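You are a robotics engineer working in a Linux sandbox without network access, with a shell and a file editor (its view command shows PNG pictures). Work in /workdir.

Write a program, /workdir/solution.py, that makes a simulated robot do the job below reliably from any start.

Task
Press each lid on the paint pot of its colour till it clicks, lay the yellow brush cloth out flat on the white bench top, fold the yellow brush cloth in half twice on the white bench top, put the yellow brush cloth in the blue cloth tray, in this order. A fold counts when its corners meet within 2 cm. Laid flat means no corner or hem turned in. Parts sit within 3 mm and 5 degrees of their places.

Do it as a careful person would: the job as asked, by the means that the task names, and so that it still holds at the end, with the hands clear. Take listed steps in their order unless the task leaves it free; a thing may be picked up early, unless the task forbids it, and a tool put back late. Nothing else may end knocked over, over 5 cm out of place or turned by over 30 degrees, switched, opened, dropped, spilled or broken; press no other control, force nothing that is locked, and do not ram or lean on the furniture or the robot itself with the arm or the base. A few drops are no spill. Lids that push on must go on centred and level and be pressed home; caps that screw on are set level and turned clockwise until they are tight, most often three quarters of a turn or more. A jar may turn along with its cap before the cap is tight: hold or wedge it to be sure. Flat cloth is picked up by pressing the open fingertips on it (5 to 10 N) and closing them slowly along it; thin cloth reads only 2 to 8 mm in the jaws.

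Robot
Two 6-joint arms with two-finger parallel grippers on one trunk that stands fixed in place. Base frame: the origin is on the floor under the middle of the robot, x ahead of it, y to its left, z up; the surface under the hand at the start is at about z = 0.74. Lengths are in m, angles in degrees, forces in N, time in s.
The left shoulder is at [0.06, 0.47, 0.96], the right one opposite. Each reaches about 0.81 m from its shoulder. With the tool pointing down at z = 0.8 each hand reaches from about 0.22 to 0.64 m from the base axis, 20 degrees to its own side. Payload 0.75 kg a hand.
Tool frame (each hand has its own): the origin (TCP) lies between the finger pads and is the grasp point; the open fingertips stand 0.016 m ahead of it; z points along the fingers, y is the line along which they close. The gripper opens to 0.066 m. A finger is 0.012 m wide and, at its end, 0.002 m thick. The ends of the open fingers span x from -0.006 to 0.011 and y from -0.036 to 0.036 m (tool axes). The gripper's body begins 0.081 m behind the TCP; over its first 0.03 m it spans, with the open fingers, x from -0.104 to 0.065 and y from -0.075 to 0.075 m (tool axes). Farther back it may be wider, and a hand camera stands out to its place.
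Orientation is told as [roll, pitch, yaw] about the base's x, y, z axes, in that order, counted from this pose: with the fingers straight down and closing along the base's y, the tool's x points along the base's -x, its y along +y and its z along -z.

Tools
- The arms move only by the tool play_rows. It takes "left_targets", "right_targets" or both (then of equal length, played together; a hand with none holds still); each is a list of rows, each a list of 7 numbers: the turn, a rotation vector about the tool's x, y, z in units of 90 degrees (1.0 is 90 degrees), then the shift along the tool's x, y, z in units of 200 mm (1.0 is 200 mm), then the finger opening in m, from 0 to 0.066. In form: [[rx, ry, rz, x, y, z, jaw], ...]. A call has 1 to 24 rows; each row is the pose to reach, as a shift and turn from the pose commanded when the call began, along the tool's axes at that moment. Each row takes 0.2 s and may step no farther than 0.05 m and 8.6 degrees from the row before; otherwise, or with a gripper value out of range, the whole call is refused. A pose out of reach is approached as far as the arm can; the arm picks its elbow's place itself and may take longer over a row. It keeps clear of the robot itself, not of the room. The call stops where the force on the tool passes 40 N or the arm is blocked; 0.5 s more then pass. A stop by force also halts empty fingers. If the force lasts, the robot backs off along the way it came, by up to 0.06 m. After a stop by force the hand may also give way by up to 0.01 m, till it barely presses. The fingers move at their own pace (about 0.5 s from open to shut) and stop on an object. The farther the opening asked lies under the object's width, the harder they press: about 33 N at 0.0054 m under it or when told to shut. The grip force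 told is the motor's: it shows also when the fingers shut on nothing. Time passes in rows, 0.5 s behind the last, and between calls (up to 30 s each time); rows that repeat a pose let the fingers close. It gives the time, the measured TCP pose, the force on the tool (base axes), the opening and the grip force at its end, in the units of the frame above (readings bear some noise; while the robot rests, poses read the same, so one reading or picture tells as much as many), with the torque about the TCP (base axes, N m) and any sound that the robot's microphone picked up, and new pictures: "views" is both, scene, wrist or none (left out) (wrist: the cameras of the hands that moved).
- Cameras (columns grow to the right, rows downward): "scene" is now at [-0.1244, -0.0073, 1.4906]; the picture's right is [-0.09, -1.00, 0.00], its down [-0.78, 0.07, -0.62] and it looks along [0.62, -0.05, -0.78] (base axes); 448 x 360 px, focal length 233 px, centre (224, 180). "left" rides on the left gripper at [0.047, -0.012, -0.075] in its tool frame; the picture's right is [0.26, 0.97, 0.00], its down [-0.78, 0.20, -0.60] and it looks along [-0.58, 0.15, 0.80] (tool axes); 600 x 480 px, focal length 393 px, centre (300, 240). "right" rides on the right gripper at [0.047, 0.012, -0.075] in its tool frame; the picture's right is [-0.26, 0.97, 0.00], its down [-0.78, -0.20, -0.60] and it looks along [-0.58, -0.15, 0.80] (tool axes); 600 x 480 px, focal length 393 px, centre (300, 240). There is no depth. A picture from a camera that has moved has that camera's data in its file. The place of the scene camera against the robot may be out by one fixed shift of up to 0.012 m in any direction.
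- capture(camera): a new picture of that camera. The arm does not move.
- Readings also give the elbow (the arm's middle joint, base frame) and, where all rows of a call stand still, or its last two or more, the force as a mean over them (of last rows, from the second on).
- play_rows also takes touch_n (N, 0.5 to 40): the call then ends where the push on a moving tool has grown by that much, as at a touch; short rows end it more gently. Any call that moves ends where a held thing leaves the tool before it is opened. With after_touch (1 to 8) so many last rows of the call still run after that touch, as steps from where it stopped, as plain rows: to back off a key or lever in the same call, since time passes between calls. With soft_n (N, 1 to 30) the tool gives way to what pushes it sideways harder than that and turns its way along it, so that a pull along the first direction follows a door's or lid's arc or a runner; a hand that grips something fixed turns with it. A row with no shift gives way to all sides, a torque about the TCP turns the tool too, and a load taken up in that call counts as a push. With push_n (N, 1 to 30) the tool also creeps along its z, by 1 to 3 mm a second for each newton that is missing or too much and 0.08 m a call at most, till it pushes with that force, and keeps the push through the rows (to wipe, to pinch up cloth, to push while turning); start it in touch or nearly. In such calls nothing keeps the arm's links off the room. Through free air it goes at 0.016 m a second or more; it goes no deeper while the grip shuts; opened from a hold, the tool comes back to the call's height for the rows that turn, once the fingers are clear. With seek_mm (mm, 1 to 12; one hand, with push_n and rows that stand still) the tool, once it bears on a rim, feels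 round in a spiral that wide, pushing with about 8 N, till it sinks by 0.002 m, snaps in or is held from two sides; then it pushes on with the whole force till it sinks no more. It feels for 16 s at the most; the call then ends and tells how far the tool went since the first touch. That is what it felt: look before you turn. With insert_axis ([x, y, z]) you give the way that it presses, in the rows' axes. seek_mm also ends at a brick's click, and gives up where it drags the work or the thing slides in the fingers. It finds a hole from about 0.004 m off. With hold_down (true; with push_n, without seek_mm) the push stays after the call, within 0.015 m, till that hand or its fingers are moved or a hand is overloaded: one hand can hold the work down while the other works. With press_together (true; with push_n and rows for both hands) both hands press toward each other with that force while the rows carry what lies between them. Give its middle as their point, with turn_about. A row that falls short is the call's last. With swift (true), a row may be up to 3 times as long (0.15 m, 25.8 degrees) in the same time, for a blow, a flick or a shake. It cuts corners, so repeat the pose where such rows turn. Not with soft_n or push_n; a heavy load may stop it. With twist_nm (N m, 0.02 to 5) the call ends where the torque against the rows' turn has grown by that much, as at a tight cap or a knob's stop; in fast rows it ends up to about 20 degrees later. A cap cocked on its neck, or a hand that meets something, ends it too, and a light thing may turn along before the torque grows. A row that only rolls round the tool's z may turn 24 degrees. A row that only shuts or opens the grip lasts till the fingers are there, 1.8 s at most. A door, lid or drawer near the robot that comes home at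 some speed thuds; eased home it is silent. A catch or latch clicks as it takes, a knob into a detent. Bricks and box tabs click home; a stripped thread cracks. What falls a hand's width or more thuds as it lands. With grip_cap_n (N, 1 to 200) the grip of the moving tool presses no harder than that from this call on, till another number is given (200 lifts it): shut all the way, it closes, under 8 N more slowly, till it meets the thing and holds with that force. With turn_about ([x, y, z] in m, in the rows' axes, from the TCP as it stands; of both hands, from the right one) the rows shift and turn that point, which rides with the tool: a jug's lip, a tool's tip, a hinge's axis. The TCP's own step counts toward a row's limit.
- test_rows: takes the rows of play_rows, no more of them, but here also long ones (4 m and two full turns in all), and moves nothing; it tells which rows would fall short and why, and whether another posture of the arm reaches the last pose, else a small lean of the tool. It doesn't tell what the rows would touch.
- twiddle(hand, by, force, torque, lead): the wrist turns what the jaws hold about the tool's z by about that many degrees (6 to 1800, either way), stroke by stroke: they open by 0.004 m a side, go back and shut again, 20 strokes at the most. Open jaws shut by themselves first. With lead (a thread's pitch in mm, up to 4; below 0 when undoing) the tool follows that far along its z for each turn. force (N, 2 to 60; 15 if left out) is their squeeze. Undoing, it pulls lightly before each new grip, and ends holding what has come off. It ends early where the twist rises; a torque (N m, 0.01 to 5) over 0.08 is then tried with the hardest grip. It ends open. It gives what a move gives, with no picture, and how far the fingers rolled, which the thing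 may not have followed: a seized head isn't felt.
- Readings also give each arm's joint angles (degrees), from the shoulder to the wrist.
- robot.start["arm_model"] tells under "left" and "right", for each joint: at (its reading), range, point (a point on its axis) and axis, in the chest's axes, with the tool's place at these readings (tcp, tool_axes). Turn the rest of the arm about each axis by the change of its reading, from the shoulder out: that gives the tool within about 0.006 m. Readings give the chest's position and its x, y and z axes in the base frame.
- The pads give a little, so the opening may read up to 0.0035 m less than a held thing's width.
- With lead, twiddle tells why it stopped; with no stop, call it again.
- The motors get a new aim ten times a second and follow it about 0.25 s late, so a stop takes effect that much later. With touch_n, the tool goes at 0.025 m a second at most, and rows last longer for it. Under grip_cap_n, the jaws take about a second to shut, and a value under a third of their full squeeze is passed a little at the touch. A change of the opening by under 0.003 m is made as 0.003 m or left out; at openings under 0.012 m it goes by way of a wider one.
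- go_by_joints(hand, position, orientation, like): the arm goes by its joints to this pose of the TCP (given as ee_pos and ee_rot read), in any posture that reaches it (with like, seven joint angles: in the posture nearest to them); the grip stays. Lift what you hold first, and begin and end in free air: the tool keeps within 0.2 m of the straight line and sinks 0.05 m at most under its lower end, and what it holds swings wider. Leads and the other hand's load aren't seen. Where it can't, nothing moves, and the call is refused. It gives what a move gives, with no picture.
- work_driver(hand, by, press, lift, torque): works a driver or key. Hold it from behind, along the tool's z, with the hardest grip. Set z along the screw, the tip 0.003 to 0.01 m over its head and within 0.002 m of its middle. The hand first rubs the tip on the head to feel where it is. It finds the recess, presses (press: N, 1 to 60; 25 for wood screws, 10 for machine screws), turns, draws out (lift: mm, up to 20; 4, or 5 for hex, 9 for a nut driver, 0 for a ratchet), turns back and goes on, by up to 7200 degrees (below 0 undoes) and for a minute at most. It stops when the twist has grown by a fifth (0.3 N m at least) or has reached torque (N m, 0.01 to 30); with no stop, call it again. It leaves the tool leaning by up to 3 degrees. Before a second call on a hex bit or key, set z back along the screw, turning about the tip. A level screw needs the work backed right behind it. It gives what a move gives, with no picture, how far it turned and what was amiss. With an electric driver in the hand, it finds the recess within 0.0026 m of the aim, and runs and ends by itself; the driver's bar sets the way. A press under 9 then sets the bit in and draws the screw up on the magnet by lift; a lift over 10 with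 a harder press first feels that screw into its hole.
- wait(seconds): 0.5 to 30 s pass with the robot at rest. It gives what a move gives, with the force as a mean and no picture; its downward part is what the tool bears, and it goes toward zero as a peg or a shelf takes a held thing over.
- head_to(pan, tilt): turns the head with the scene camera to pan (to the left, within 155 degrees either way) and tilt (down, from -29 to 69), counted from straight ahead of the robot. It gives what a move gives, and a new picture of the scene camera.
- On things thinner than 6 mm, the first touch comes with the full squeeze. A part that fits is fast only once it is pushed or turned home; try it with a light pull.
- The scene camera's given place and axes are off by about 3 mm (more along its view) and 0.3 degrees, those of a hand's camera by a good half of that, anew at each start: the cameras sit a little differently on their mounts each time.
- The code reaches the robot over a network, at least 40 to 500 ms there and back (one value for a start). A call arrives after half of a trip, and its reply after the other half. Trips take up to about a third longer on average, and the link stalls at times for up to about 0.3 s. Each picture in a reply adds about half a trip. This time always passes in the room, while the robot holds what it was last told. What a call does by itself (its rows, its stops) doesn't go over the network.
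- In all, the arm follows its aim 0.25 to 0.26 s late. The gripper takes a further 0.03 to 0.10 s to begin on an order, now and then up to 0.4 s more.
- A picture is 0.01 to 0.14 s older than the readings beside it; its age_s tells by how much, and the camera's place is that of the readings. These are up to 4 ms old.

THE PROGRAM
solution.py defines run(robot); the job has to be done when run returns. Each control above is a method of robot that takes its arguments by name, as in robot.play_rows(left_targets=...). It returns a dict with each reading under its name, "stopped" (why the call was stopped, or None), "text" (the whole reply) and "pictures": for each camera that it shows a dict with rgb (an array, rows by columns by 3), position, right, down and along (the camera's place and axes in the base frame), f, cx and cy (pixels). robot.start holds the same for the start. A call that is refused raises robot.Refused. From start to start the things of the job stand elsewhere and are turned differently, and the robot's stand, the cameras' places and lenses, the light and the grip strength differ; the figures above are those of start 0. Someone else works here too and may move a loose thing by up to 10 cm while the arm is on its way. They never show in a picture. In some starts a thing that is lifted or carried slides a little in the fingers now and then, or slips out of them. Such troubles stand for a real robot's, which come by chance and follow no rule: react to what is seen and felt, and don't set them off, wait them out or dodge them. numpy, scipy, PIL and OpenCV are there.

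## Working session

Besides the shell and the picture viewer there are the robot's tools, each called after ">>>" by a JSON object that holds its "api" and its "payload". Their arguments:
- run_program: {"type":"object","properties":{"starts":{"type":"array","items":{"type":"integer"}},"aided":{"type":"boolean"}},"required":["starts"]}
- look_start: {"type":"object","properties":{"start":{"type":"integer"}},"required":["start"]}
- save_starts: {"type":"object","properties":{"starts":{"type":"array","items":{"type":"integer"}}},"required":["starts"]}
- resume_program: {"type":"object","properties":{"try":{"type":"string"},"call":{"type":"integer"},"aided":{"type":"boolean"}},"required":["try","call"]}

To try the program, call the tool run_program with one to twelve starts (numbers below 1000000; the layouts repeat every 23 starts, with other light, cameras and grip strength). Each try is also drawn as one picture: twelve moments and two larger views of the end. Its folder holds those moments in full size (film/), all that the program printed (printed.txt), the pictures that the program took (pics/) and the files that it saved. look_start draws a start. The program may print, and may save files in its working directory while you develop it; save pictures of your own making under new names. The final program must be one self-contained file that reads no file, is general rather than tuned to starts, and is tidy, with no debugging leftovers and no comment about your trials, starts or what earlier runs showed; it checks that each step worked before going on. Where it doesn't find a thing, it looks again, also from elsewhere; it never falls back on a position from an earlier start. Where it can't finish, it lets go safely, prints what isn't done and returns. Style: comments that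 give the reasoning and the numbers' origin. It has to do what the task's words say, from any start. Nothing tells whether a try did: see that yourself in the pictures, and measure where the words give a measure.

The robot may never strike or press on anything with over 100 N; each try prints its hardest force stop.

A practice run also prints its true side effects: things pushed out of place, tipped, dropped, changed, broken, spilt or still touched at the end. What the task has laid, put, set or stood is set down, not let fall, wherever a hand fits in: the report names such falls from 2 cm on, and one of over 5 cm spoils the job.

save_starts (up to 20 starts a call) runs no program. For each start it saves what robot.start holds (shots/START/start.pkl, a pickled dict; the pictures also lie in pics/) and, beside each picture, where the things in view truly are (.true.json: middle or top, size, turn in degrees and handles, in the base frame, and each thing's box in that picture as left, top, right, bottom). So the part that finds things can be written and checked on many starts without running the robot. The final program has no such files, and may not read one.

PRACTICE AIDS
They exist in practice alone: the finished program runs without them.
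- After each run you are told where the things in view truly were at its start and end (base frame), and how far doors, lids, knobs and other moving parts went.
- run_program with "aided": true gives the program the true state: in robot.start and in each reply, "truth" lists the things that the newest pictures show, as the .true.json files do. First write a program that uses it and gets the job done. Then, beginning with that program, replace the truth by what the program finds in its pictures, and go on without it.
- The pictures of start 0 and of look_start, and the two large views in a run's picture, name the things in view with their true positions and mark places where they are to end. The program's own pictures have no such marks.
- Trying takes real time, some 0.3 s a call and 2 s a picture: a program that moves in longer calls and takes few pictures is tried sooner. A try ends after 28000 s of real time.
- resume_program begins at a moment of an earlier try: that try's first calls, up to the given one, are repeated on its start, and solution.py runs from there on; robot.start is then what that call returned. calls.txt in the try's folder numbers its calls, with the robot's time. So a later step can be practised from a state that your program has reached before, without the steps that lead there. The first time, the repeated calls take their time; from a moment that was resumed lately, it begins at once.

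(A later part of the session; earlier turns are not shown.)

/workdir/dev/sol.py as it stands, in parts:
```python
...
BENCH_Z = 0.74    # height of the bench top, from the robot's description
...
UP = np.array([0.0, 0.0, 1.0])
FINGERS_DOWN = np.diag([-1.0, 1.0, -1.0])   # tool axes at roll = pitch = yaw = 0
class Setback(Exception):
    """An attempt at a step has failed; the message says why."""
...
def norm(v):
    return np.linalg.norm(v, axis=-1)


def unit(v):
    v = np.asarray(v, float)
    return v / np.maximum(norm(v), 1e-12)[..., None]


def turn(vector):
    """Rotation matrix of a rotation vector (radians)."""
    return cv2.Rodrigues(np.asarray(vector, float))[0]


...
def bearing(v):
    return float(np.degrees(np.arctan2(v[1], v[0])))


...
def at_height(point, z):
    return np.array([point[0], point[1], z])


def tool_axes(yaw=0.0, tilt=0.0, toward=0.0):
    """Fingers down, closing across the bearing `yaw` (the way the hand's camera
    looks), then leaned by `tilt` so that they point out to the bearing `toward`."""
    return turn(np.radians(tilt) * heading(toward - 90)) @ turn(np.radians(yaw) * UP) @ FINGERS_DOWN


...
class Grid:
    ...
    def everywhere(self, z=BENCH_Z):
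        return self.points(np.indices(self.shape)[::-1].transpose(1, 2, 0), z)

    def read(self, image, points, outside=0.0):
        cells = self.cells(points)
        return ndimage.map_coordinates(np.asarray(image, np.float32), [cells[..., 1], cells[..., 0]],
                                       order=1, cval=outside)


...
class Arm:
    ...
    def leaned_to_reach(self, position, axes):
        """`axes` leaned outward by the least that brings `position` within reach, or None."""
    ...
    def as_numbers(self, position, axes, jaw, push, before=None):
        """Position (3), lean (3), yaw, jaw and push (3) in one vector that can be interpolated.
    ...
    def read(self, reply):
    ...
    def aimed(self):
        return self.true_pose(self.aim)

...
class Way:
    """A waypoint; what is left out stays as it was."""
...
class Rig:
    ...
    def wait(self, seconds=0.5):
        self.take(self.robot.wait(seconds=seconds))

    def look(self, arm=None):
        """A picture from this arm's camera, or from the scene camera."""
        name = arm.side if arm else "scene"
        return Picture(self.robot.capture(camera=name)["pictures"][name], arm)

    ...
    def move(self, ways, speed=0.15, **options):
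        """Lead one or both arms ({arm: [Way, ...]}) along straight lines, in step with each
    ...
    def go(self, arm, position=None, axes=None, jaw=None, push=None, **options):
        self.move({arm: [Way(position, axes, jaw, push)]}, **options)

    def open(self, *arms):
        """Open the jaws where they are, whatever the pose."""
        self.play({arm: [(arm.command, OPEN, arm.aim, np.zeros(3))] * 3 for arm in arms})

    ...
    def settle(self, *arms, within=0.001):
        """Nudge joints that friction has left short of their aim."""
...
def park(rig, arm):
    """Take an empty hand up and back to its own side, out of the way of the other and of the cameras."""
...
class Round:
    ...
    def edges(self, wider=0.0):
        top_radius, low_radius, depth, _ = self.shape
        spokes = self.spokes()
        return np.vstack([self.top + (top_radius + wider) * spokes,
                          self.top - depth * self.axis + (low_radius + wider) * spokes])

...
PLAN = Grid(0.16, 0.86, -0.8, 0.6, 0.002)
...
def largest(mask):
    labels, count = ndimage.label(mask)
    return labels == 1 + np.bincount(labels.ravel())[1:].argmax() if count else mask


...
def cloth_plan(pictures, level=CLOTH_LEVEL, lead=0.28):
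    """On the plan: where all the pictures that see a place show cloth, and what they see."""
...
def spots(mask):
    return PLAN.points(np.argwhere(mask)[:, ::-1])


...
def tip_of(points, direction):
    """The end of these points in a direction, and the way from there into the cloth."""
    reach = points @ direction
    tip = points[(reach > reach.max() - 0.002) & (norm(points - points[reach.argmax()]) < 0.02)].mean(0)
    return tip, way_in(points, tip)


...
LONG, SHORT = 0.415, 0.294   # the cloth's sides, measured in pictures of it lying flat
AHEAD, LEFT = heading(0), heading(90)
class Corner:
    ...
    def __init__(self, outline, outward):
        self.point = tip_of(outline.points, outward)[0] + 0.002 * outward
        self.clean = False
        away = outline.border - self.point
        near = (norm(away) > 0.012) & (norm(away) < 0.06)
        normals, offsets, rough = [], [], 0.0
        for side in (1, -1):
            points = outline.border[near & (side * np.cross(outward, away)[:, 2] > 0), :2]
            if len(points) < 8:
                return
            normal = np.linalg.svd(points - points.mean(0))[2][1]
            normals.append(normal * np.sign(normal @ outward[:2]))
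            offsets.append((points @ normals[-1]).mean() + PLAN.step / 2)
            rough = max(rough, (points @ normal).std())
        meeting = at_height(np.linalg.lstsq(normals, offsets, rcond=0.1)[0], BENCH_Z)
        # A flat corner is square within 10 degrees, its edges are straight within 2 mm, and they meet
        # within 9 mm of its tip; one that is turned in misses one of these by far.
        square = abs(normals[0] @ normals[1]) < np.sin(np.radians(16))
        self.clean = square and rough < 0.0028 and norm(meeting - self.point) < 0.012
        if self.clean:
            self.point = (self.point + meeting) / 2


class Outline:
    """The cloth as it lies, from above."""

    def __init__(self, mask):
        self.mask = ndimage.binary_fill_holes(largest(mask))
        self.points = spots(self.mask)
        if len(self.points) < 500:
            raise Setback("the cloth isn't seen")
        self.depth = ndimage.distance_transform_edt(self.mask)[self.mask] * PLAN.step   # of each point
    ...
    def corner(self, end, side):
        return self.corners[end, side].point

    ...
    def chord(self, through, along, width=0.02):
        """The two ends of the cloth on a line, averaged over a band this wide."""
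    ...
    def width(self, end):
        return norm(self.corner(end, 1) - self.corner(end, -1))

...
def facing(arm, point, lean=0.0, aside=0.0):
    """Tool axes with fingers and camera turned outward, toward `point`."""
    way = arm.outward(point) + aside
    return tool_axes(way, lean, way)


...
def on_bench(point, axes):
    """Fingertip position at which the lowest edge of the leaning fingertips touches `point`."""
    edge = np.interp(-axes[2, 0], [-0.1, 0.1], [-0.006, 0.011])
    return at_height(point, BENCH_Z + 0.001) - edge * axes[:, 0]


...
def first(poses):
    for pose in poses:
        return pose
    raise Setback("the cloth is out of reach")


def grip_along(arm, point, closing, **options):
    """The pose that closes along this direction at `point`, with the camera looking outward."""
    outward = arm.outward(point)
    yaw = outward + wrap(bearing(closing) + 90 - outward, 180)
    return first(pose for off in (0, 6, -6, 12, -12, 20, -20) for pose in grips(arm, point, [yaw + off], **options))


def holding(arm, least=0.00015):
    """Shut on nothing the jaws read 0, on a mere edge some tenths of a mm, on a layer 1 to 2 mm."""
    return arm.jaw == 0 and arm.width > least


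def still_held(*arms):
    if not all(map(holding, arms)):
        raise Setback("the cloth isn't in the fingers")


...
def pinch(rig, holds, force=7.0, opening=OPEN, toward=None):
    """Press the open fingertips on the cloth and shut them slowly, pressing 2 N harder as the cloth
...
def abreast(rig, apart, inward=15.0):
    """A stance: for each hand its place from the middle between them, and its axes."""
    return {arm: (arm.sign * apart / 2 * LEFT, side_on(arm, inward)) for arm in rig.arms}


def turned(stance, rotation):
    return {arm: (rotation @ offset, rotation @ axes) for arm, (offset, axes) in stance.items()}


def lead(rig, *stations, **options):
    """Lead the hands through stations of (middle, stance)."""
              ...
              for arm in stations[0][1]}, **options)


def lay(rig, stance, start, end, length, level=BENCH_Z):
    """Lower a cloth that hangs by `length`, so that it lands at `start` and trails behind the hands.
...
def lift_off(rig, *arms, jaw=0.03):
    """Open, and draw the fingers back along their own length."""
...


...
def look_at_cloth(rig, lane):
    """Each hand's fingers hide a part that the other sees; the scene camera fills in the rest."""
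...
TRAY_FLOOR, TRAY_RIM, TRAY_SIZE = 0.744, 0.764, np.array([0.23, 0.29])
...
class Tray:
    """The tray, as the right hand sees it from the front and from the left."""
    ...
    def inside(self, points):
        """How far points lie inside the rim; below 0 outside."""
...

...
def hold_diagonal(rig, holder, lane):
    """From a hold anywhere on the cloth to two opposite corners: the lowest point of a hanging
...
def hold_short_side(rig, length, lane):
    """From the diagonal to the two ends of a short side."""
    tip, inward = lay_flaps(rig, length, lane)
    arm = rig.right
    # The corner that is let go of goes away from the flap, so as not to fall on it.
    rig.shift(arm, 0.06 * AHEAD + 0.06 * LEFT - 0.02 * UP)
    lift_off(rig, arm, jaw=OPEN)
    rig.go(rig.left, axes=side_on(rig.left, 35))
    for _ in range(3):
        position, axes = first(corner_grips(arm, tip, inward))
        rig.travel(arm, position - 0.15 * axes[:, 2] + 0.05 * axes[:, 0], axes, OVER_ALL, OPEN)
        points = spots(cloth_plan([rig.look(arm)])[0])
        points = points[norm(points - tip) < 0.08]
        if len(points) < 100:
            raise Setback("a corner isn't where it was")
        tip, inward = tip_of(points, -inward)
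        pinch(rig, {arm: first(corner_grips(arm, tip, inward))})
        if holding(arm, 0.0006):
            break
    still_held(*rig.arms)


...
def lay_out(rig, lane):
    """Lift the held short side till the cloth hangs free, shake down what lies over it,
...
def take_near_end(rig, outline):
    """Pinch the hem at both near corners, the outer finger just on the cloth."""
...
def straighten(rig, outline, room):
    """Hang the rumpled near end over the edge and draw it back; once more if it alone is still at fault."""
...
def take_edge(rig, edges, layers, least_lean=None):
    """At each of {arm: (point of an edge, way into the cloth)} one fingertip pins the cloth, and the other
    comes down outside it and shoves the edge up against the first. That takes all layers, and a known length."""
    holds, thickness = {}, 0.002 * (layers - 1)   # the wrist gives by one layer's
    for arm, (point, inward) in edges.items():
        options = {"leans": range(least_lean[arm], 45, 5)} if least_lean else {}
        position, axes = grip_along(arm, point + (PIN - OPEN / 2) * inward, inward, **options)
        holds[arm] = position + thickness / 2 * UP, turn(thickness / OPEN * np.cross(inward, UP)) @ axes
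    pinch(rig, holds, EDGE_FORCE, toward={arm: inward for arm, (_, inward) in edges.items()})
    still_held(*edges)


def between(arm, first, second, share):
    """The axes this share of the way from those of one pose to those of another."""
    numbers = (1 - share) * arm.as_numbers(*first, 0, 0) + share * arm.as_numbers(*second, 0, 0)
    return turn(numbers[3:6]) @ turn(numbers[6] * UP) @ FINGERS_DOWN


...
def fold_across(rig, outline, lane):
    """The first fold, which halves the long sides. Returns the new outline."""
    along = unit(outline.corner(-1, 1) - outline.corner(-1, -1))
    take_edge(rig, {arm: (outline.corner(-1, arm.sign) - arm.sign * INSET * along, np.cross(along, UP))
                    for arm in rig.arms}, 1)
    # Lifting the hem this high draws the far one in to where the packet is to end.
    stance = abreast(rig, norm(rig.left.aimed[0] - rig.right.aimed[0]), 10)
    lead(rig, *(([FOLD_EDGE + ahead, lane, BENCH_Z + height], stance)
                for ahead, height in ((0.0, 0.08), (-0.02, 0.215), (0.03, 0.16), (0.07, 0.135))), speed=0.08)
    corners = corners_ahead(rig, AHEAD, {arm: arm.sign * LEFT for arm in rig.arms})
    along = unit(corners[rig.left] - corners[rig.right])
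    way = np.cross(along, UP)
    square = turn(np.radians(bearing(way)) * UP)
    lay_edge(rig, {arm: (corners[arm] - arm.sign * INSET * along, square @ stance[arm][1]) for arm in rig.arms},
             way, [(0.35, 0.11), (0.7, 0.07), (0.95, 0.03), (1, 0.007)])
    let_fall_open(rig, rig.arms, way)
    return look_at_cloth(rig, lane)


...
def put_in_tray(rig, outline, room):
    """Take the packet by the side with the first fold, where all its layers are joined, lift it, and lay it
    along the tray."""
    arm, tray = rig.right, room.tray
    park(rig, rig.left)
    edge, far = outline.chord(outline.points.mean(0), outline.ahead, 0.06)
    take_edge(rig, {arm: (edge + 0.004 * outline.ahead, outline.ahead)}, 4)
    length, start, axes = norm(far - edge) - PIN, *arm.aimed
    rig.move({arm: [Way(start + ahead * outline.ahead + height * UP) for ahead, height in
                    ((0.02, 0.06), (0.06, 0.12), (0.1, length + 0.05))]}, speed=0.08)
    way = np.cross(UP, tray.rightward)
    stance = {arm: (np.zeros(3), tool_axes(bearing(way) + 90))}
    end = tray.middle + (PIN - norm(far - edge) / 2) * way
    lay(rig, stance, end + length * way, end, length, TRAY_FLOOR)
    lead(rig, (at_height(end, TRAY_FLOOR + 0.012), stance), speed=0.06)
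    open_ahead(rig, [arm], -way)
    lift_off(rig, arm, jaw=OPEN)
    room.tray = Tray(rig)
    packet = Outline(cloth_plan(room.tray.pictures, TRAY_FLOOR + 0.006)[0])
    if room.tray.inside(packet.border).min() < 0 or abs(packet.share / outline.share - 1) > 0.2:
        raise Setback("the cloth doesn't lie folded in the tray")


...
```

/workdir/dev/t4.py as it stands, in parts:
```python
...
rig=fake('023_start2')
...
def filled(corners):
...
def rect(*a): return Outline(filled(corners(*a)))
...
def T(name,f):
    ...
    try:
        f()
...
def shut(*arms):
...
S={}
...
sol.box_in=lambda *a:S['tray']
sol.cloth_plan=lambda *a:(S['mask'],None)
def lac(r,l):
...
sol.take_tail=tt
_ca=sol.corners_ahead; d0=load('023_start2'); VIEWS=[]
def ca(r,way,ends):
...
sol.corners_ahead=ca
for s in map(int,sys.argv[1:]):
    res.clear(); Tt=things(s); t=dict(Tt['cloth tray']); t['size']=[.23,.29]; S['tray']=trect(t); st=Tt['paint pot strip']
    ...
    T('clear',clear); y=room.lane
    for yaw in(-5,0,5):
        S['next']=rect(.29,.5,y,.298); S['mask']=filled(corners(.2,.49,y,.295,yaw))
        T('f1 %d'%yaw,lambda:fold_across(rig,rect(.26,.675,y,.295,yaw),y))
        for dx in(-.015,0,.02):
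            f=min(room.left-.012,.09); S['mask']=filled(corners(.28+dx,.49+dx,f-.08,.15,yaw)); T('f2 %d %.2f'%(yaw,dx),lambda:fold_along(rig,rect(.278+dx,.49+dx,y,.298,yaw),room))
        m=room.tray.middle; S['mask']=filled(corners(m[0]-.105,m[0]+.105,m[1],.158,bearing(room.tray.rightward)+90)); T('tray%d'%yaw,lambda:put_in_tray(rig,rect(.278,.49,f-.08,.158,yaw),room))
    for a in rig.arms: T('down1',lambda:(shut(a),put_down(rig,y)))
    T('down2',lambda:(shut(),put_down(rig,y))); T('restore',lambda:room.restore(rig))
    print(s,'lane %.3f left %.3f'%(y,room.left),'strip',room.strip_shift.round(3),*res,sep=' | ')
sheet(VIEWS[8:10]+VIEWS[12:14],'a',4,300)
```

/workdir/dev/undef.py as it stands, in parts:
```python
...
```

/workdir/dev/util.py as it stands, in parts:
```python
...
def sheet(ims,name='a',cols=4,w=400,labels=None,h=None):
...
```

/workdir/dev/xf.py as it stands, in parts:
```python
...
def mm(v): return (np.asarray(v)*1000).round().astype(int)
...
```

```bash
cd /workdir && python3 - <<'E'
p='src/52_outline.py'; s=open(p).read()
s=s.replace("near = (norm(away) > 0.012) & (norm(away) < 0.06)","near = (norm(away) > 0.025) & (norm(away) < 0.1)")
old=s[s.index("        # A flat corner is square"):s.index("class Outline")]
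new='''        # A flat corner is square within 9 degrees, its edges are straight within 2.8 mm, and they meet
        # within 9 mm of its tip, which blur rounds off. The smallest tuck takes off 12 mm.
        square = abs(normals[0] @ normals[1]) < np.sin(np.radians(12))
        self.clean = square and rough < 0.0032 and abs((meeting - self.point) @ outward) < 0.0108
        if self.clean:
            self.point = meeting - 0.003 * outward


'''
s=s.replace(old,new); open(p,'w').write(s)
E
cat > src/80_fold.py <<'E'


# ---------------------------------------------------------------- folding, and into the tray

FOLD_EDGE = 0.27   # x of the first fold
PIN = 0.042        # this much cloth doubles up cleanly between the jaws
EDGE_FORCE = 12.0
INSET = 0.05
LAYER = 0.0025     # what each layer adds to the height
SWEEP_JAW = 0.036
ABOVE = 0.002
PRESS = 0
K_INSET = 0.08
TRAY_END = 1


def take_edge(rig, edges, layers, lean=0):
    """At each of {arm: (point of an edge, way into the cloth)} one fingertip pins the cloth, and the other
    comes down outside it and shoves the edge up against the first. That takes all layers, and a known length."""
    thickness = 0.002 * (layers - 1)   # the wrist gives by one layer's
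    for pin in (PIN, PIN - 0.005, PIN + 0.005):
        pin, holds = pin + thickness, {}
        opening = pin + 0.012
        for arm, (point, inward) in edges.items():
            position, axes = grip_along(arm, point + (pin - opening / 2) * inward, inward, leans=range(lean, 45, 5))
            holds[arm] = position + thickness / 2 * UP, turn(thickness / opening * np.cross(inward, UP)) @ axes
        pinch(rig, holds, EDGE_FORCE, opening, {arm: inward for arm, (_, inward) in edges.items()})
        # Jaws that stay wide have jammed on cloth that lies across them, and would lose it.
        if all(holding(arm, 0.001) and arm.width < 0.005 + 0.002 * layers for arm in edges):
            return pin
        rig.move({arm: [Way(*holds[arm], opening)] for arm in edges}, speed=0.06)
    raise Setback("an edge escapes the fingers")


def between(arm, first, second, share):
    """The axes this share of the way from those of one pose to those of another."""
    numbers = (1 - share) * arm.as_numbers(*first, 0, 0) + share * arm.as_numbers(*second, 0, 0)
    return turn(numbers[3:6]) @ turn(numbers[6] * UP) @ FINGERS_DOWN


def lay_edge(rig, places, path):
    """Carry the held edge to {arm: (point, axes)}, by a path of (share of the way, height)."""
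    ways = {}
    for arm, (point, axes) in places.items():
        start, end = arm.aimed, (on_bench(point, axes), axes)
        ways[arm] = [Way(at_height(start[0] + share * (end[0] - start[0]), end[0][2] + height),
                         between(arm, start, end, share)) for share, height in path]
    rig.move(ways, speed=0.08)
    rig.settle(*places, within=0.002)
    still_held(*places)


def rear_finger(arm, point, axes, way, height):
    """The waypoint that has the rear one of the opened fingertips `height` over `point`, slanted like a chisel."""
    axes = arm.leaned_to_reach(point + (SWEEP_JAW / 2 + 0.01) * way, turn(np.radians(12) * np.cross(way, UP)) @ axes)
    if axes is None:
        raise Setback("the cloth is out of reach")
    forward = axes[:, 1] * np.sign(axes[:, 1] @ way)
    return Way(on_bench(point, axes) + SWEEP_JAW / 2 * forward + (height - 0.001) * UP, axes, SWEEP_JAW)


def roll_out(rig, places, way, layers):
    """Let go of a carried edge. It is curled back on itself, so the finger behind it stays low and rolls it out."""
    height = layers * LAYER + ABOVE

    def sweep(*distances, **options):
        rig.move({arm: [rear_finger(arm, point + distance * way, axes, way, height) for distance in distances]
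                  for arm, (point, axes) in places.items()}, speed=0.04, **options)
    sweep(0.0)
    rig.settle(*places)
    if PRESS:
        sweep(0.015, 0.029)
        rig.move({arm: [Way(push=-PRESS * UP)] for arm in places})
        rig.wait(2)
        rig.move({arm: [Way(push=0 * UP)] for arm in places})
    sweep(0.03, 0.05)
    rig.move({arm: [Way(arm.aimed[0] + 0.07 * UP)] for arm in places}, speed=0.08)


def far_corners(rig, lane):
    """With the near hem lifted, each hand sees the far corner of the other side past its shut fingers."""
    rig.wait()
    corners = {}
    for arm in rig.arms:
        guess = np.array([FOLD_EDGE + LONG / 2, lane + arm.sign * SHORT / 2, BENCH_Z])
        window = (abs(PLAN.everywhere() - guess) < 0.075).all(-1)
        points = spots(largest(cloth_plan([rig.look(rig.other(arm))], lead=0.2)[0] & window))
        if len(points) < 100:
            raise Setback("a corner isn't where it was")
        corners[arm] = tip_of(points, unit(AHEAD + arm.sign * LEFT))[0] + 0.003 * (AHEAD + arm.sign * LEFT)
    return corners


def fold_across(rig, outline, lane):
    """The first fold, which halves the long sides. Returns the new outline."""
    along = unit(outline.corner(-1, 1) - outline.corner(-1, -1))
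    pin = take_edge(rig, {arm: (outline.corner(-1, arm.sign) - arm.sign * INSET * along, np.cross(along, UP))
                          for arm in rig.arms}, 1, 15)
    # Lifting the hem this high draws the far one in to where the packet is to end.
    apart = outline.width(-1) - 2 * INSET
    lead(rig, *(([FOLD_EDGE + ahead, lane, BENCH_Z + height], abreast(rig, apart, lean))
                for ahead, height, lean in ((0.01, 0.07, 15), (-0.005, 0.145, 20), (-0.025, 0.24, 28))), speed=0.08)
    corners = far_corners(rig, lane)
    along = unit(corners[rig.left] - corners[rig.right])
    middle, way = (corners[rig.left] + corners[rig.right]) / 2, np.cross(along, UP)
    lead(rig, ([FOLD_EDGE - 0.01, lane, BENCH_Z + 0.19], abreast(rig, apart, 20)), speed=0.08)
    places = {arm: (middle + offset - (pin - 0.005) * way, axes)
              for arm, (offset, axes) in turned(abreast(rig, apart), turn(np.radians(bearing(way)) * UP)).items()}
    lay_edge(rig, places, [(0.25, 0.16), (0.55, 0.115), (0.8, 0.07), (0.97, 0.03), (1, 0.007)])
    roll_out(rig, places, way, 2)
    return look_at_cloth(rig, lane)


def fold_along(rig, outline, room):
    """The second fold, from left to right; its edge is too short for two hands. Returns the new outline."""
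    arm = rig.right
    park(rig, rig.left)
    ways = {side: unit(outline.corner(1, side) - outline.corner(-1, side)) for side in (1, -1)}
    points = {side: outline.corner(1, side) - K_INSET * ways[side] for side in (1, -1)}
    pin = take_edge(rig, {arm: (points[1], np.cross(ways[1], UP))}, 2)
    way, lean = np.cross(ways[-1], UP), np.degrees(np.arcsin(arm.aimed[1][:, 2] @ ways[1]))
    places = {arm: (points[-1] - (pin - 0.005) * way, tool_axes(bearing(ways[-1]), lean, bearing(ways[-1])))}
    lay_edge(rig, places, [(0.1, 0.045), (0.3, 0.085), (0.52, 0.1), (0.75, 0.08), (0.93, 0.045), (1, 0.012)])
    roll_out(rig, places, way, 4)
    return look_at_cloth(rig, room.lane)


def put_in_tray(rig, outline, room):
    """Take the packet by all layers of one end, lift it, and lay it along the tray."""
    arm, tray = rig.right, room.tray
    park(rig, rig.left)
    inward = -TRAY_END * outline.ahead
    edge, other = outline.chord(outline.points.mean(0), inward, 0.06)
    pin = take_edge(rig, {arm: (edge + 0.003 * inward, inward)}, 4)
    length, start = norm(other - edge) - pin, arm.aimed[0]
    rig.move({arm: [Way(start + ahead * inward + height * UP) for ahead, height in
                    ((0.02, 0.06), (0.06, 0.12), (0.1, length + 0.05))]}, speed=0.08)
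    way = -TRAY_END * np.cross(UP, tray.rightward)
    stance = {arm: (np.zeros(3), tool_axes(bearing(-tray.rightward)))}
    end = tray.middle + (pin - norm(other - edge) / 2) * way
    lay(rig, stance, end + (length + 0.01) * way, end, length, TRAY_FLOOR)
    lead(rig, (at_height(end, TRAY_FLOOR + 0.012), stance), speed=0.06)
    rig.go(arm, arm.aimed[0] - 0.025 * way, jaw=0.05, speed=0.06)
    lift_off(rig, arm, jaw=0.05)
    room.tray = Tray(rig)
    packet = Outline(cloth_plan(room.tray.pictures, TRAY_FLOOR + 0.006)[0])
    if room.tray.inside(packet.border).min() < 0 or abs(packet.share / outline.share - 1) > 0.2:
        raise Setback("the cloth doesn't lie folded in the tray")
E
cat src/*.py > dev/sol.py; python3 dev/undef.py dev/sol.py; cat dev/fake.py; grep -n "def park" -A12 src/*.py
```

```text
unused: ['run']
long lines: [316, 877, 1490]
from util import *
def fake(run='020_start2',quiet=False):
    d=load(run)
    class F:
        Refused=Exception
        start=d['start']
    rig=Rig(F())
    for a in rig.arms: a.error=d['A'][a.side].error
    def play(rows,**k):
        for a,r in rows.items():
            a.command,a.jaw,a.aim,a.push=r[-1]; a.q=a.aim; a.width=.002
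            print(a.side,len(r),'minpitch %.0f'%min(np.degrees(x[2][4]) for x in r),a.position.round(3),'lean %.0f'%np.degrees(norm(lean_and_yaw(a.axes)[0])),end=' | ')
        print('gap %.3f'%gap(rig.left.aimed,rig.right.aimed))
    rig.play=play; rig.wait=lambda *a:0
    return rig
src/20_calib.py:104:def park(rig, arm):
src/20_calib.py-105-    """Take an empty hand up and back to its own side, out of the way of the other and of the cameras."""
src/20_calib.py-106-    place = np.array([0.32, 0.42 * arm.sign, 1.02])
src/20_calib.py-107-    if norm(arm.aimed[0] - place) > 0.001:
src/20_calib.py-108-        with suppress(Setback):
src/20_calib.py-109-            rig.rise(arm, 0.9)
src/20_calib.py-110-        rig.swing(arm, place, tool_axes())
src/20_calib.py-111-
src/20_calib.py-112-
src/20_calib.py-113-def look_from(rig, arm, poses):
src/20_calib.py-114-    """Pictures from those of the poses that the hand can get to."""
src/20_calib.py-115-    pictures = []
src/20_calib.py-116-    rig.rise(arm, 0.9)
```

```bash
cd /workdir/dev && python3 - <<'E'
s=open('t4.py').read()
a=s.index('_ca=sol.corners_ahead'); b=s.index('for s in map(int')
s=s[:a]+'''_ca=sol.far_corners; VIEWS=[]
def ca(r,lane):
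    c=_ca(r,lane)
    for a in r.arms:
        p,ax=a.aimed; cam=p+ax@[.047,-.012*a.sign,-.091]; C=ax@np.array([[.26*a.sign,.97,0],[-.78,.2*a.sign,-.6],[-.58,.15*a.sign,.8]]).T
        def px(P): l=(P-cam)@C; return (l[...,:2]/l[...,2:].clip(.001)*393+[300,240]).clip(-3000,3000).astype(np.int32)
        VIEWS.append([px(c[r.other(a)]+d).tolist() for d in ([0,0,0],[.03,0,0],[0,.03,0],[0,-.03,0])])
    return c
sol.far_corners=ca
'''+s[b:]
a=s.index('    for yaw in(-5,0,5)'); b=s.index("    for a in rig.arms: T('down1'")
s=s[:a]+'''    for yaw in(-5,0,5):
        S['next']=rect(.27,.48,y,.298); S['mask']=filled(corners(.2,.485,y,.295,yaw))
        for sol.INSET in(.02,.05,.06): T('f1 %d %.2f'%(yaw,sol.INSET),lambda:fold_across(rig,rect(.268,.683,y,.295,yaw),y))
        for dx in(-.015,0,.025):
            for sol.K_INSET in(.055,.1): T('f2 %d %.2f'%(yaw,dx),lambda:fold_along(rig,rect(.268+dx,.48+dx,y+.01,.298,yaw),room))
        m=room.tray.middle; S['mask']=filled(corners(m[0]-.105,m[0]+.105,m[1],.158,bearing(room.tray.rightward)+90))
        for sol.TRAY_END in(1,-1): T('tray%d %d'%(yaw,sol.TRAY_END),lambda:put_in_tray(rig,rect(.268,.48,y-.07,.158,yaw),room))
        T('lay',lambda:(take_near_end(rig,rect(.268,.683,y,.295,yaw)),lay_out(rig,y)))
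        T('edge',lambda:straighten(rig,rect(.22,.61,y,.295,yaw),room))
    for a in rig.arms:
      for L in([.3,.46],[.25,.46]):
        S['L']=list(L); T('diag'+a.side[0],lambda:(park(rig,rig.other(a)),rig.go(a,[.4,-.05,.8],facing(a,[.4,-.05])),shut(a),hold_diagonal(rig,a,y)))
'''+s[b:]
s=s.replace("sheet(VIEWS[8:10]+VIEWS[12:14],'a',4,300)","print(VIEWS[8:10])").replace("sol.cloth_plan=lambda *a:","sol.cloth_plan=lambda *a,**k:")
open('t4.py','w').write(s)
E
python3 t4.py 0 1 4 6 12 20 22 2>&1 | cut -c1-900
```

```text
0 | lane -0.085 left 0.101 | strip | [0. 0. 0.] | f1 -5 0.06 FAIL the hands would touch  fold_across:2005 take_edge:1935 | f2 -5 0.00 p33 g0.286 b0.786 | f2 -5 0.03 p33 g0.304 b0.780 | edge p23 g0.083 b0.771 | f1 0 0.06 FAIL the hands would touch  fold_across:2005 take_edge:1935 | f2 0 0.00 p32 g0.287 b0.777 | f2 0 0.03 p30 g0.297 b0.778 | edge p23 g0.082 b0.771 | f1 5 0.06 FAIL the hands would touch  fold_across:2005 take_edge:1935 | f2 5 0.03 p27 g0.293 b0.778 | edge p23 g0.076 b0.771
1 | lane -0.085 left 0.110 | strip | [0. 0. 0.] | push 0.049 | f1 -5 0.06 FAIL the hands would touch  fold_across:2005 take_edge:1935 | f2 -5 0.00 p33 g0.286 b0.786 | f2 -5 0.03 p33 g0.304 b0.780 | edge p23 g0.083 b0.771 | f1 0 0.06 FAIL the hands would touch  fold_across:2005 take_edge:1935 | f2 0 0.00 p32 g0.287 b0.777 | f2 0 0.03 p30 g0.297 b0.778 | edge p23 g0.082 b0.771 | f1 5 0.06 FAIL the hands would touch  fold_across:2005 take_edge:1935 | f2 5 0.03 p27 g0.293 b0.778 | edge p23 g0.076 b0.771
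4 | lane -0.085 left 0.097 | strip | [0. 0. 0.] | push 0.066 | f1 -5 0.06 FAIL the hands would touch  fold_across:2005 take_edge:1935 | f2 -5 0.00 p33 g0.286 b0.786 | f2 -5 0.03 p33 g0.304 b0.780 | edge p23 g0.083 b0.771 | f1 0 0.06 FAIL the hands would touch  fold_across:2005 take_edge:1935 | f2 0 0.00 p32 g0.287 b0.777 | f2 0 0.03 p30 g0.297 b0.778 | edge p23 g0.082 b0.771 | f1 5 0.06 FAIL the hands would touch  fold_across:2005 take_edge:1935 | f2 5 0.03 p27 g0.293 b0.778 | edge p23 g0.076 b0.771
6 | lane -0.085 left 0.106 | strip | [0. 0. 0.] | f1 -5 0.06 FAIL the hands would touch  fold_across:2005 take_edge:1935 | f2 -5 0.00 p33 g0.286 b0.786 | f2 -5 0.03 p33 g0.304 b0.780 | edge p23 g0.083 b0.771 | f1 0 0.06 FAIL the hands would touch  fold_across:2005 take_edge:1935 | f2 0 0.00 p32 g0.287 b0.777 | f2 0 0.03 p30 g0.297 b0.778 | edge p23 g0.082 b0.771 | f1 5 0.06 FAIL the hands would touch  fold_across:2005 take_edge:1935 | f2 5 0.03 p27 g0.293 b0.778 | edge p23 g0.076 b0.771
12 | lane -0.085 left 0.114 | strip | [0. 0. 0.] | push 0.026 | f1 -5 0.06 FAIL the hands would touch  fold_across:2005 take_edge:1935 | f2 -5 0.00 p33 g0.286 b0.786 | f2 -5 0.03 p33 g0.304 b0.780 | edge p23 g0.083 b0.771 | f1 0 0.06 FAIL the hands would touch  fold_across:2005 take_edge:1935 | f2 0 0.00 p32 g0.287 b0.777 | f2 0 0.03 p30 g0.297 b0.778 | edge p23 g0.082 b0.771 | f1 5 0.06 FAIL the hands would touch  fold_across:2005 take_edge:1935 | f2 5 0.03 p27 g0.293 b0.778 | edge p23 g0.076 b0.771
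20 | lane -0.085 left 0.170 | strip | [0. 0. 0.] | push 0.112 | f1 -5 0.06 FAIL the hands would touch  fold_across:2005 take_edge:1935 | f2 -5 0.00 p33 g0.286 b0.786 | f2 -5 0.03 p33 g0.304 b0.780 | edge p23 g0.083 b0.771 | f1 0 0.06 FAIL the hands would touch  fold_across:2005 take_edge:1935 | f2 0 0.00 p32 g0.287 b0.777 | f2 0 0.03 p30 g0.297 b0.778 | edge p23 g0.082 b0.771 | f1 5 0.06 FAIL the hands would touch  fold_across:2005 take_edge:1935 | f2 5 0.03 p27 g0.293 b0.778 | edge p23 g0.076 b0.771
22 | lane -0.085 left 0.110 | strip | [0. 0. 0.] | f1 -5 0.06 FAIL the hands would touch  fold_across:2005 take_edge:1935 | f2 -5 0.00 p33 g0.286 b0.786 | f2 -5 0.03 p33 g0.304 b0.780 | edge p23 g0.083 b0.771 | f1 0 0.06 FAIL the hands would touch  fold_across:2005 take_edge:1935 | f2 0 0.00 p32 g0.287 b0.777 | f2 0 0.03 p30 g0.297 b0.778 | edge p23 g0.082 b0.771 | f1 5 0.06 FAIL the hands would touch  fold_across:2005 take_edge:1935 | f2 5 0.03 p27 g0.293 b0.778 | edge p23 g0.076 b0.771
[[[477, 180], [499, 186], [493, 166], [462, 193]], [[153, 186], [131, 191], [165, 198], [139, 173]]]
```

```bash
cd /workdir && wc -l src/*.py && cat src/80_fold.py
```

```text
   200 src/00_head.py
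   359 src/10_arm.py
   143 src/20_calib.py
   185 src/30_round.py
   208 src/40_lids.py
    94 src/50_see.py
    88 src/52_outline.py
   162 src/55_hold.py
   146 src/57_room.py
   203 src/60_unfold.py
   120 src/70_flat.py
   148 src/80_fold.py
    44 src/90_run.py
  2100 total


# ---------------------------------------------------------------- folding, and into the tray

FOLD_EDGE = 0.27   # x of the first fold
PIN = 0.042        # this much cloth doubles up cleanly between the jaws
EDGE_FORCE = 12.0
INSET = 0.05
LAYER = 0.0025     # what each layer adds to the height
SWEEP_JAW = 0.036
ABOVE = 0.002
PRESS = 0
K_INSET = 0.08
TRAY_END = 1


def take_edge(rig, edges, layers, lean=0):
    """At each of {arm: (point of an edge, way into the cloth)} one fingertip pins the cloth, and the other
    comes down outside it and shoves the edge up against the first. That takes all layers, and a known length."""
    thickness = 0.002 * (layers - 1)   # the wrist gives by one layer's
    for pin in (PIN, PIN - 0.005, PIN + 0.005):
        pin, holds = pin + thickness, {}
        opening = pin + 0.012
        for arm, (point, inward) in edges.items():
            position, axes = grip_along(arm, point + (pin - opening / 2) * inward, inward, leans=range(lean, 45, 5))
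            holds[arm] = position + thickness / 2 * UP, turn(thickness / opening * np.cross(inward, UP)) @ axes
        pinch(rig, holds, EDGE_FORCE, opening, {arm: inward for arm, (_, inward) in edges.items()})
        # Jaws that stay wide have jammed on cloth that lies across them, and would lose it.
        if all(holding(arm, 0.001) and arm.width < 0.005 + 0.002 * layers for arm in edges):
            return pin
        rig.move({arm: [Way(*holds[arm], opening)] for arm in edges}, speed=0.06)
    raise Setback("an edge escapes the fingers")


def between(arm, first, second, share):
    """The axes this share of the way from those of one pose to those of another."""
    numbers = (1 - share) * arm.as_numbers(*first, 0, 0) + share * arm.as_numbers(*second, 0, 0)
    return turn(numbers[3:6]) @ turn(numbers[6] * UP) @ FINGERS_DOWN


def lay_edge(rig, places, path):
    """Carry the held edge to {arm: (point, axes)}, by a path of (share of the way, height)."""
    ways = {}
    for arm, (point, axes) in places.items():
        start, end = arm.aimed, (on_bench(point, axes), axes)
        ways[arm] = [Way(at_height(start[0] + share * (end[0] - start[0]), end[0][2] + height),
                         between(arm, start, end, share)) for share, height in path]
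    rig.move(ways, speed=0.08)
    rig.settle(*places, within=0.002)
    still_held(*places)


def rear_finger(arm, point, axes, way, height):
    """The waypoint that has the rear one of the opened fingertips `height` over `point`, slanted like a chisel."""
    axes = arm.leaned_to_reach(point + (SWEEP_JAW / 2 + 0.01) * way, turn(np.radians(12) * np.cross(way, UP)) @ axes)
    if axes is None:
        raise Setback("the cloth is out of reach")
    forward = axes[:, 1] * np.sign(axes[:, 1] @ way)
    return Way(on_bench(point, axes) + SWEEP_JAW / 2 * forward + (height - 0.001) * UP, axes, SWEEP_JAW)


def roll_out(rig, places, way, layers):
    """Let go of a carried edge. It is curled back on itself, so the finger behind it stays low and rolls it out."""
    height = layers * LAYER + ABOVE

    def sweep(*distances, **options):
        rig.move({arm: [rear_finger(arm, point + distance * way, axes, way, height) for distance in distances]
                  for arm, (point, axes) in places.items()}, speed=0.04, **options)
    sweep(0.0)
    rig.settle(*places)
    if PRESS:
        sweep(0.015, 0.029)
        rig.move({arm: [Way(push=-PRESS * UP)] for arm in places})
        rig.wait(2)
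        rig.move({arm: [Way(push=0 * UP)] for arm in places})
    sweep(0.03, 0.05)
    rig.move({arm: [Way(arm.aimed[0] + 0.07 * UP)] for arm in places}, speed=0.08)


def far_corners(rig, lane):
    """With the near hem lifted, each hand sees the far corner of the other side past its shut fingers."""
    rig.wait()
    corners = {}
    for arm in rig.arms:
        guess = np.array([FOLD_EDGE + LONG / 2, lane + arm.sign * SHORT / 2, BENCH_Z])
        window = (abs(PLAN.everywhere() - guess) < 0.075).all(-1)
        points = spots(largest(cloth_plan([rig.look(rig.other(arm))], lead=0.2)[0] & window))
        if len(points) < 100:
            raise Setback("a corner isn't where it was")
        corners[arm] = tip_of(points, unit(AHEAD + arm.sign * LEFT))[0] + 0.003 * (AHEAD + arm.sign * LEFT)
    return corners


def fold_across(rig, outline, lane):
    """The first fold, which halves the long sides. Returns the new outline."""
    along = unit(outline.corner(-1, 1) - outline.corner(-1, -1))
    pin = take_edge(rig, {arm: (outline.corner(-1, arm.sign) - arm.sign * INSET * along, np.cross(along, UP))
                          for arm in rig.arms}, 1, 15)
    # Lifting the hem this high draws the far one in to where the packet is to end.
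    apart = outline.width(-1) - 2 * INSET
    lead(rig, *(([FOLD_EDGE + ahead, lane, BENCH_Z + height], abreast(rig, apart, lean))
                for ahead, height, lean in ((0.01, 0.07, 15), (-0.005, 0.145, 20), (-0.025, 0.24, 28))), speed=0.08)
    corners = far_corners(rig, lane)
    along = unit(corners[rig.left] - corners[rig.right])
    middle, way = (corners[rig.left] + corners[rig.right]) / 2, np.cross(along, UP)
    lead(rig, ([FOLD_EDGE - 0.01, lane, BENCH_Z + 0.19], abreast(rig, apart, 20)), speed=0.08)
    places = {arm: (middle + offset - (pin - 0.005) * way, axes)
              for arm, (offset, axes) in turned(abreast(rig, apart), turn(np.radians(bearing(way)) * UP)).items()}
    lay_edge(rig, places, [(0.25, 0.16), (0.55, 0.115), (0.8, 0.07), (0.97, 0.03), (1, 0.007)])
    roll_out(rig, places, way, 2)
    return look_at_cloth(rig, lane)


def fold_along(rig, outline, room):
    """The second fold, from left to right; its edge is too short for two hands. Returns the new outline."""
    arm = rig.right
    park(rig, rig.left)
    ways = {side: unit(outline.corner(1, side) - outline.corner(-1, side)) for side in (1, -1)}
    points = {side: outline.corner(1, side) - K_INSET * ways[side] for side in (1, -1)}
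    pin = take_edge(rig, {arm: (points[1], np.cross(ways[1], UP))}, 2)
    way, lean = np.cross(ways[-1], UP), np.degrees(np.arcsin(arm.aimed[1][:, 2] @ ways[1]))
    places = {arm: (points[-1] - (pin - 0.005) * way, tool_axes(bearing(ways[-1]), lean, bearing(ways[-1])))}
    lay_edge(rig, places, [(0.1, 0.045), (0.3, 0.085), (0.52, 0.1), (0.75, 0.08), (0.93, 0.045), (1, 0.012)])
    roll_out(rig, places, way, 4)
    return look_at_cloth(rig, room.lane)


def put_in_tray(rig, outline, room):
    """Take the packet by all layers of one end, lift it, and lay it along the tray."""
    arm, tray = rig.right, room.tray
    park(rig, rig.left)
    inward = -TRAY_END * outline.ahead
    edge, other = outline.chord(outline.points.mean(0), inward, 0.06)
    pin = take_edge(rig, {arm: (edge + 0.003 * inward, inward)}, 4)
    length, start = norm(other - edge) - pin, arm.aimed[0]
    rig.move({arm: [Way(start + ahead * inward + height * UP) for ahead, height in
                    ((0.02, 0.06), (0.06, 0.12), (0.1, length + 0.05))]}, speed=0.08)
    way = -TRAY_END * np.cross(UP, tray.rightward)
    stance = {arm: (np.zeros(3), tool_axes(bearing(-tray.rightward)))}
    end = tray.middle + (pin - norm(other - edge) / 2) * way
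    lay(rig, stance, end + (length + 0.01) * way, end, length, TRAY_FLOOR)
    lead(rig, (at_height(end, TRAY_FLOOR + 0.012), stance), speed=0.06)
    rig.go(arm, arm.aimed[0] - 0.025 * way, jaw=0.05, speed=0.06)
    lift_off(rig, arm, jaw=0.05)
    room.tray = Tray(rig)
    packet = Outline(cloth_plan(room.tray.pictures, TRAY_FLOOR + 0.006)[0])
    if room.tray.inside(packet.border).min() < 0 or abs(packet.share / outline.share - 1) > 0.2:
        raise Setback("the cloth doesn't lie folded in the tray")
```

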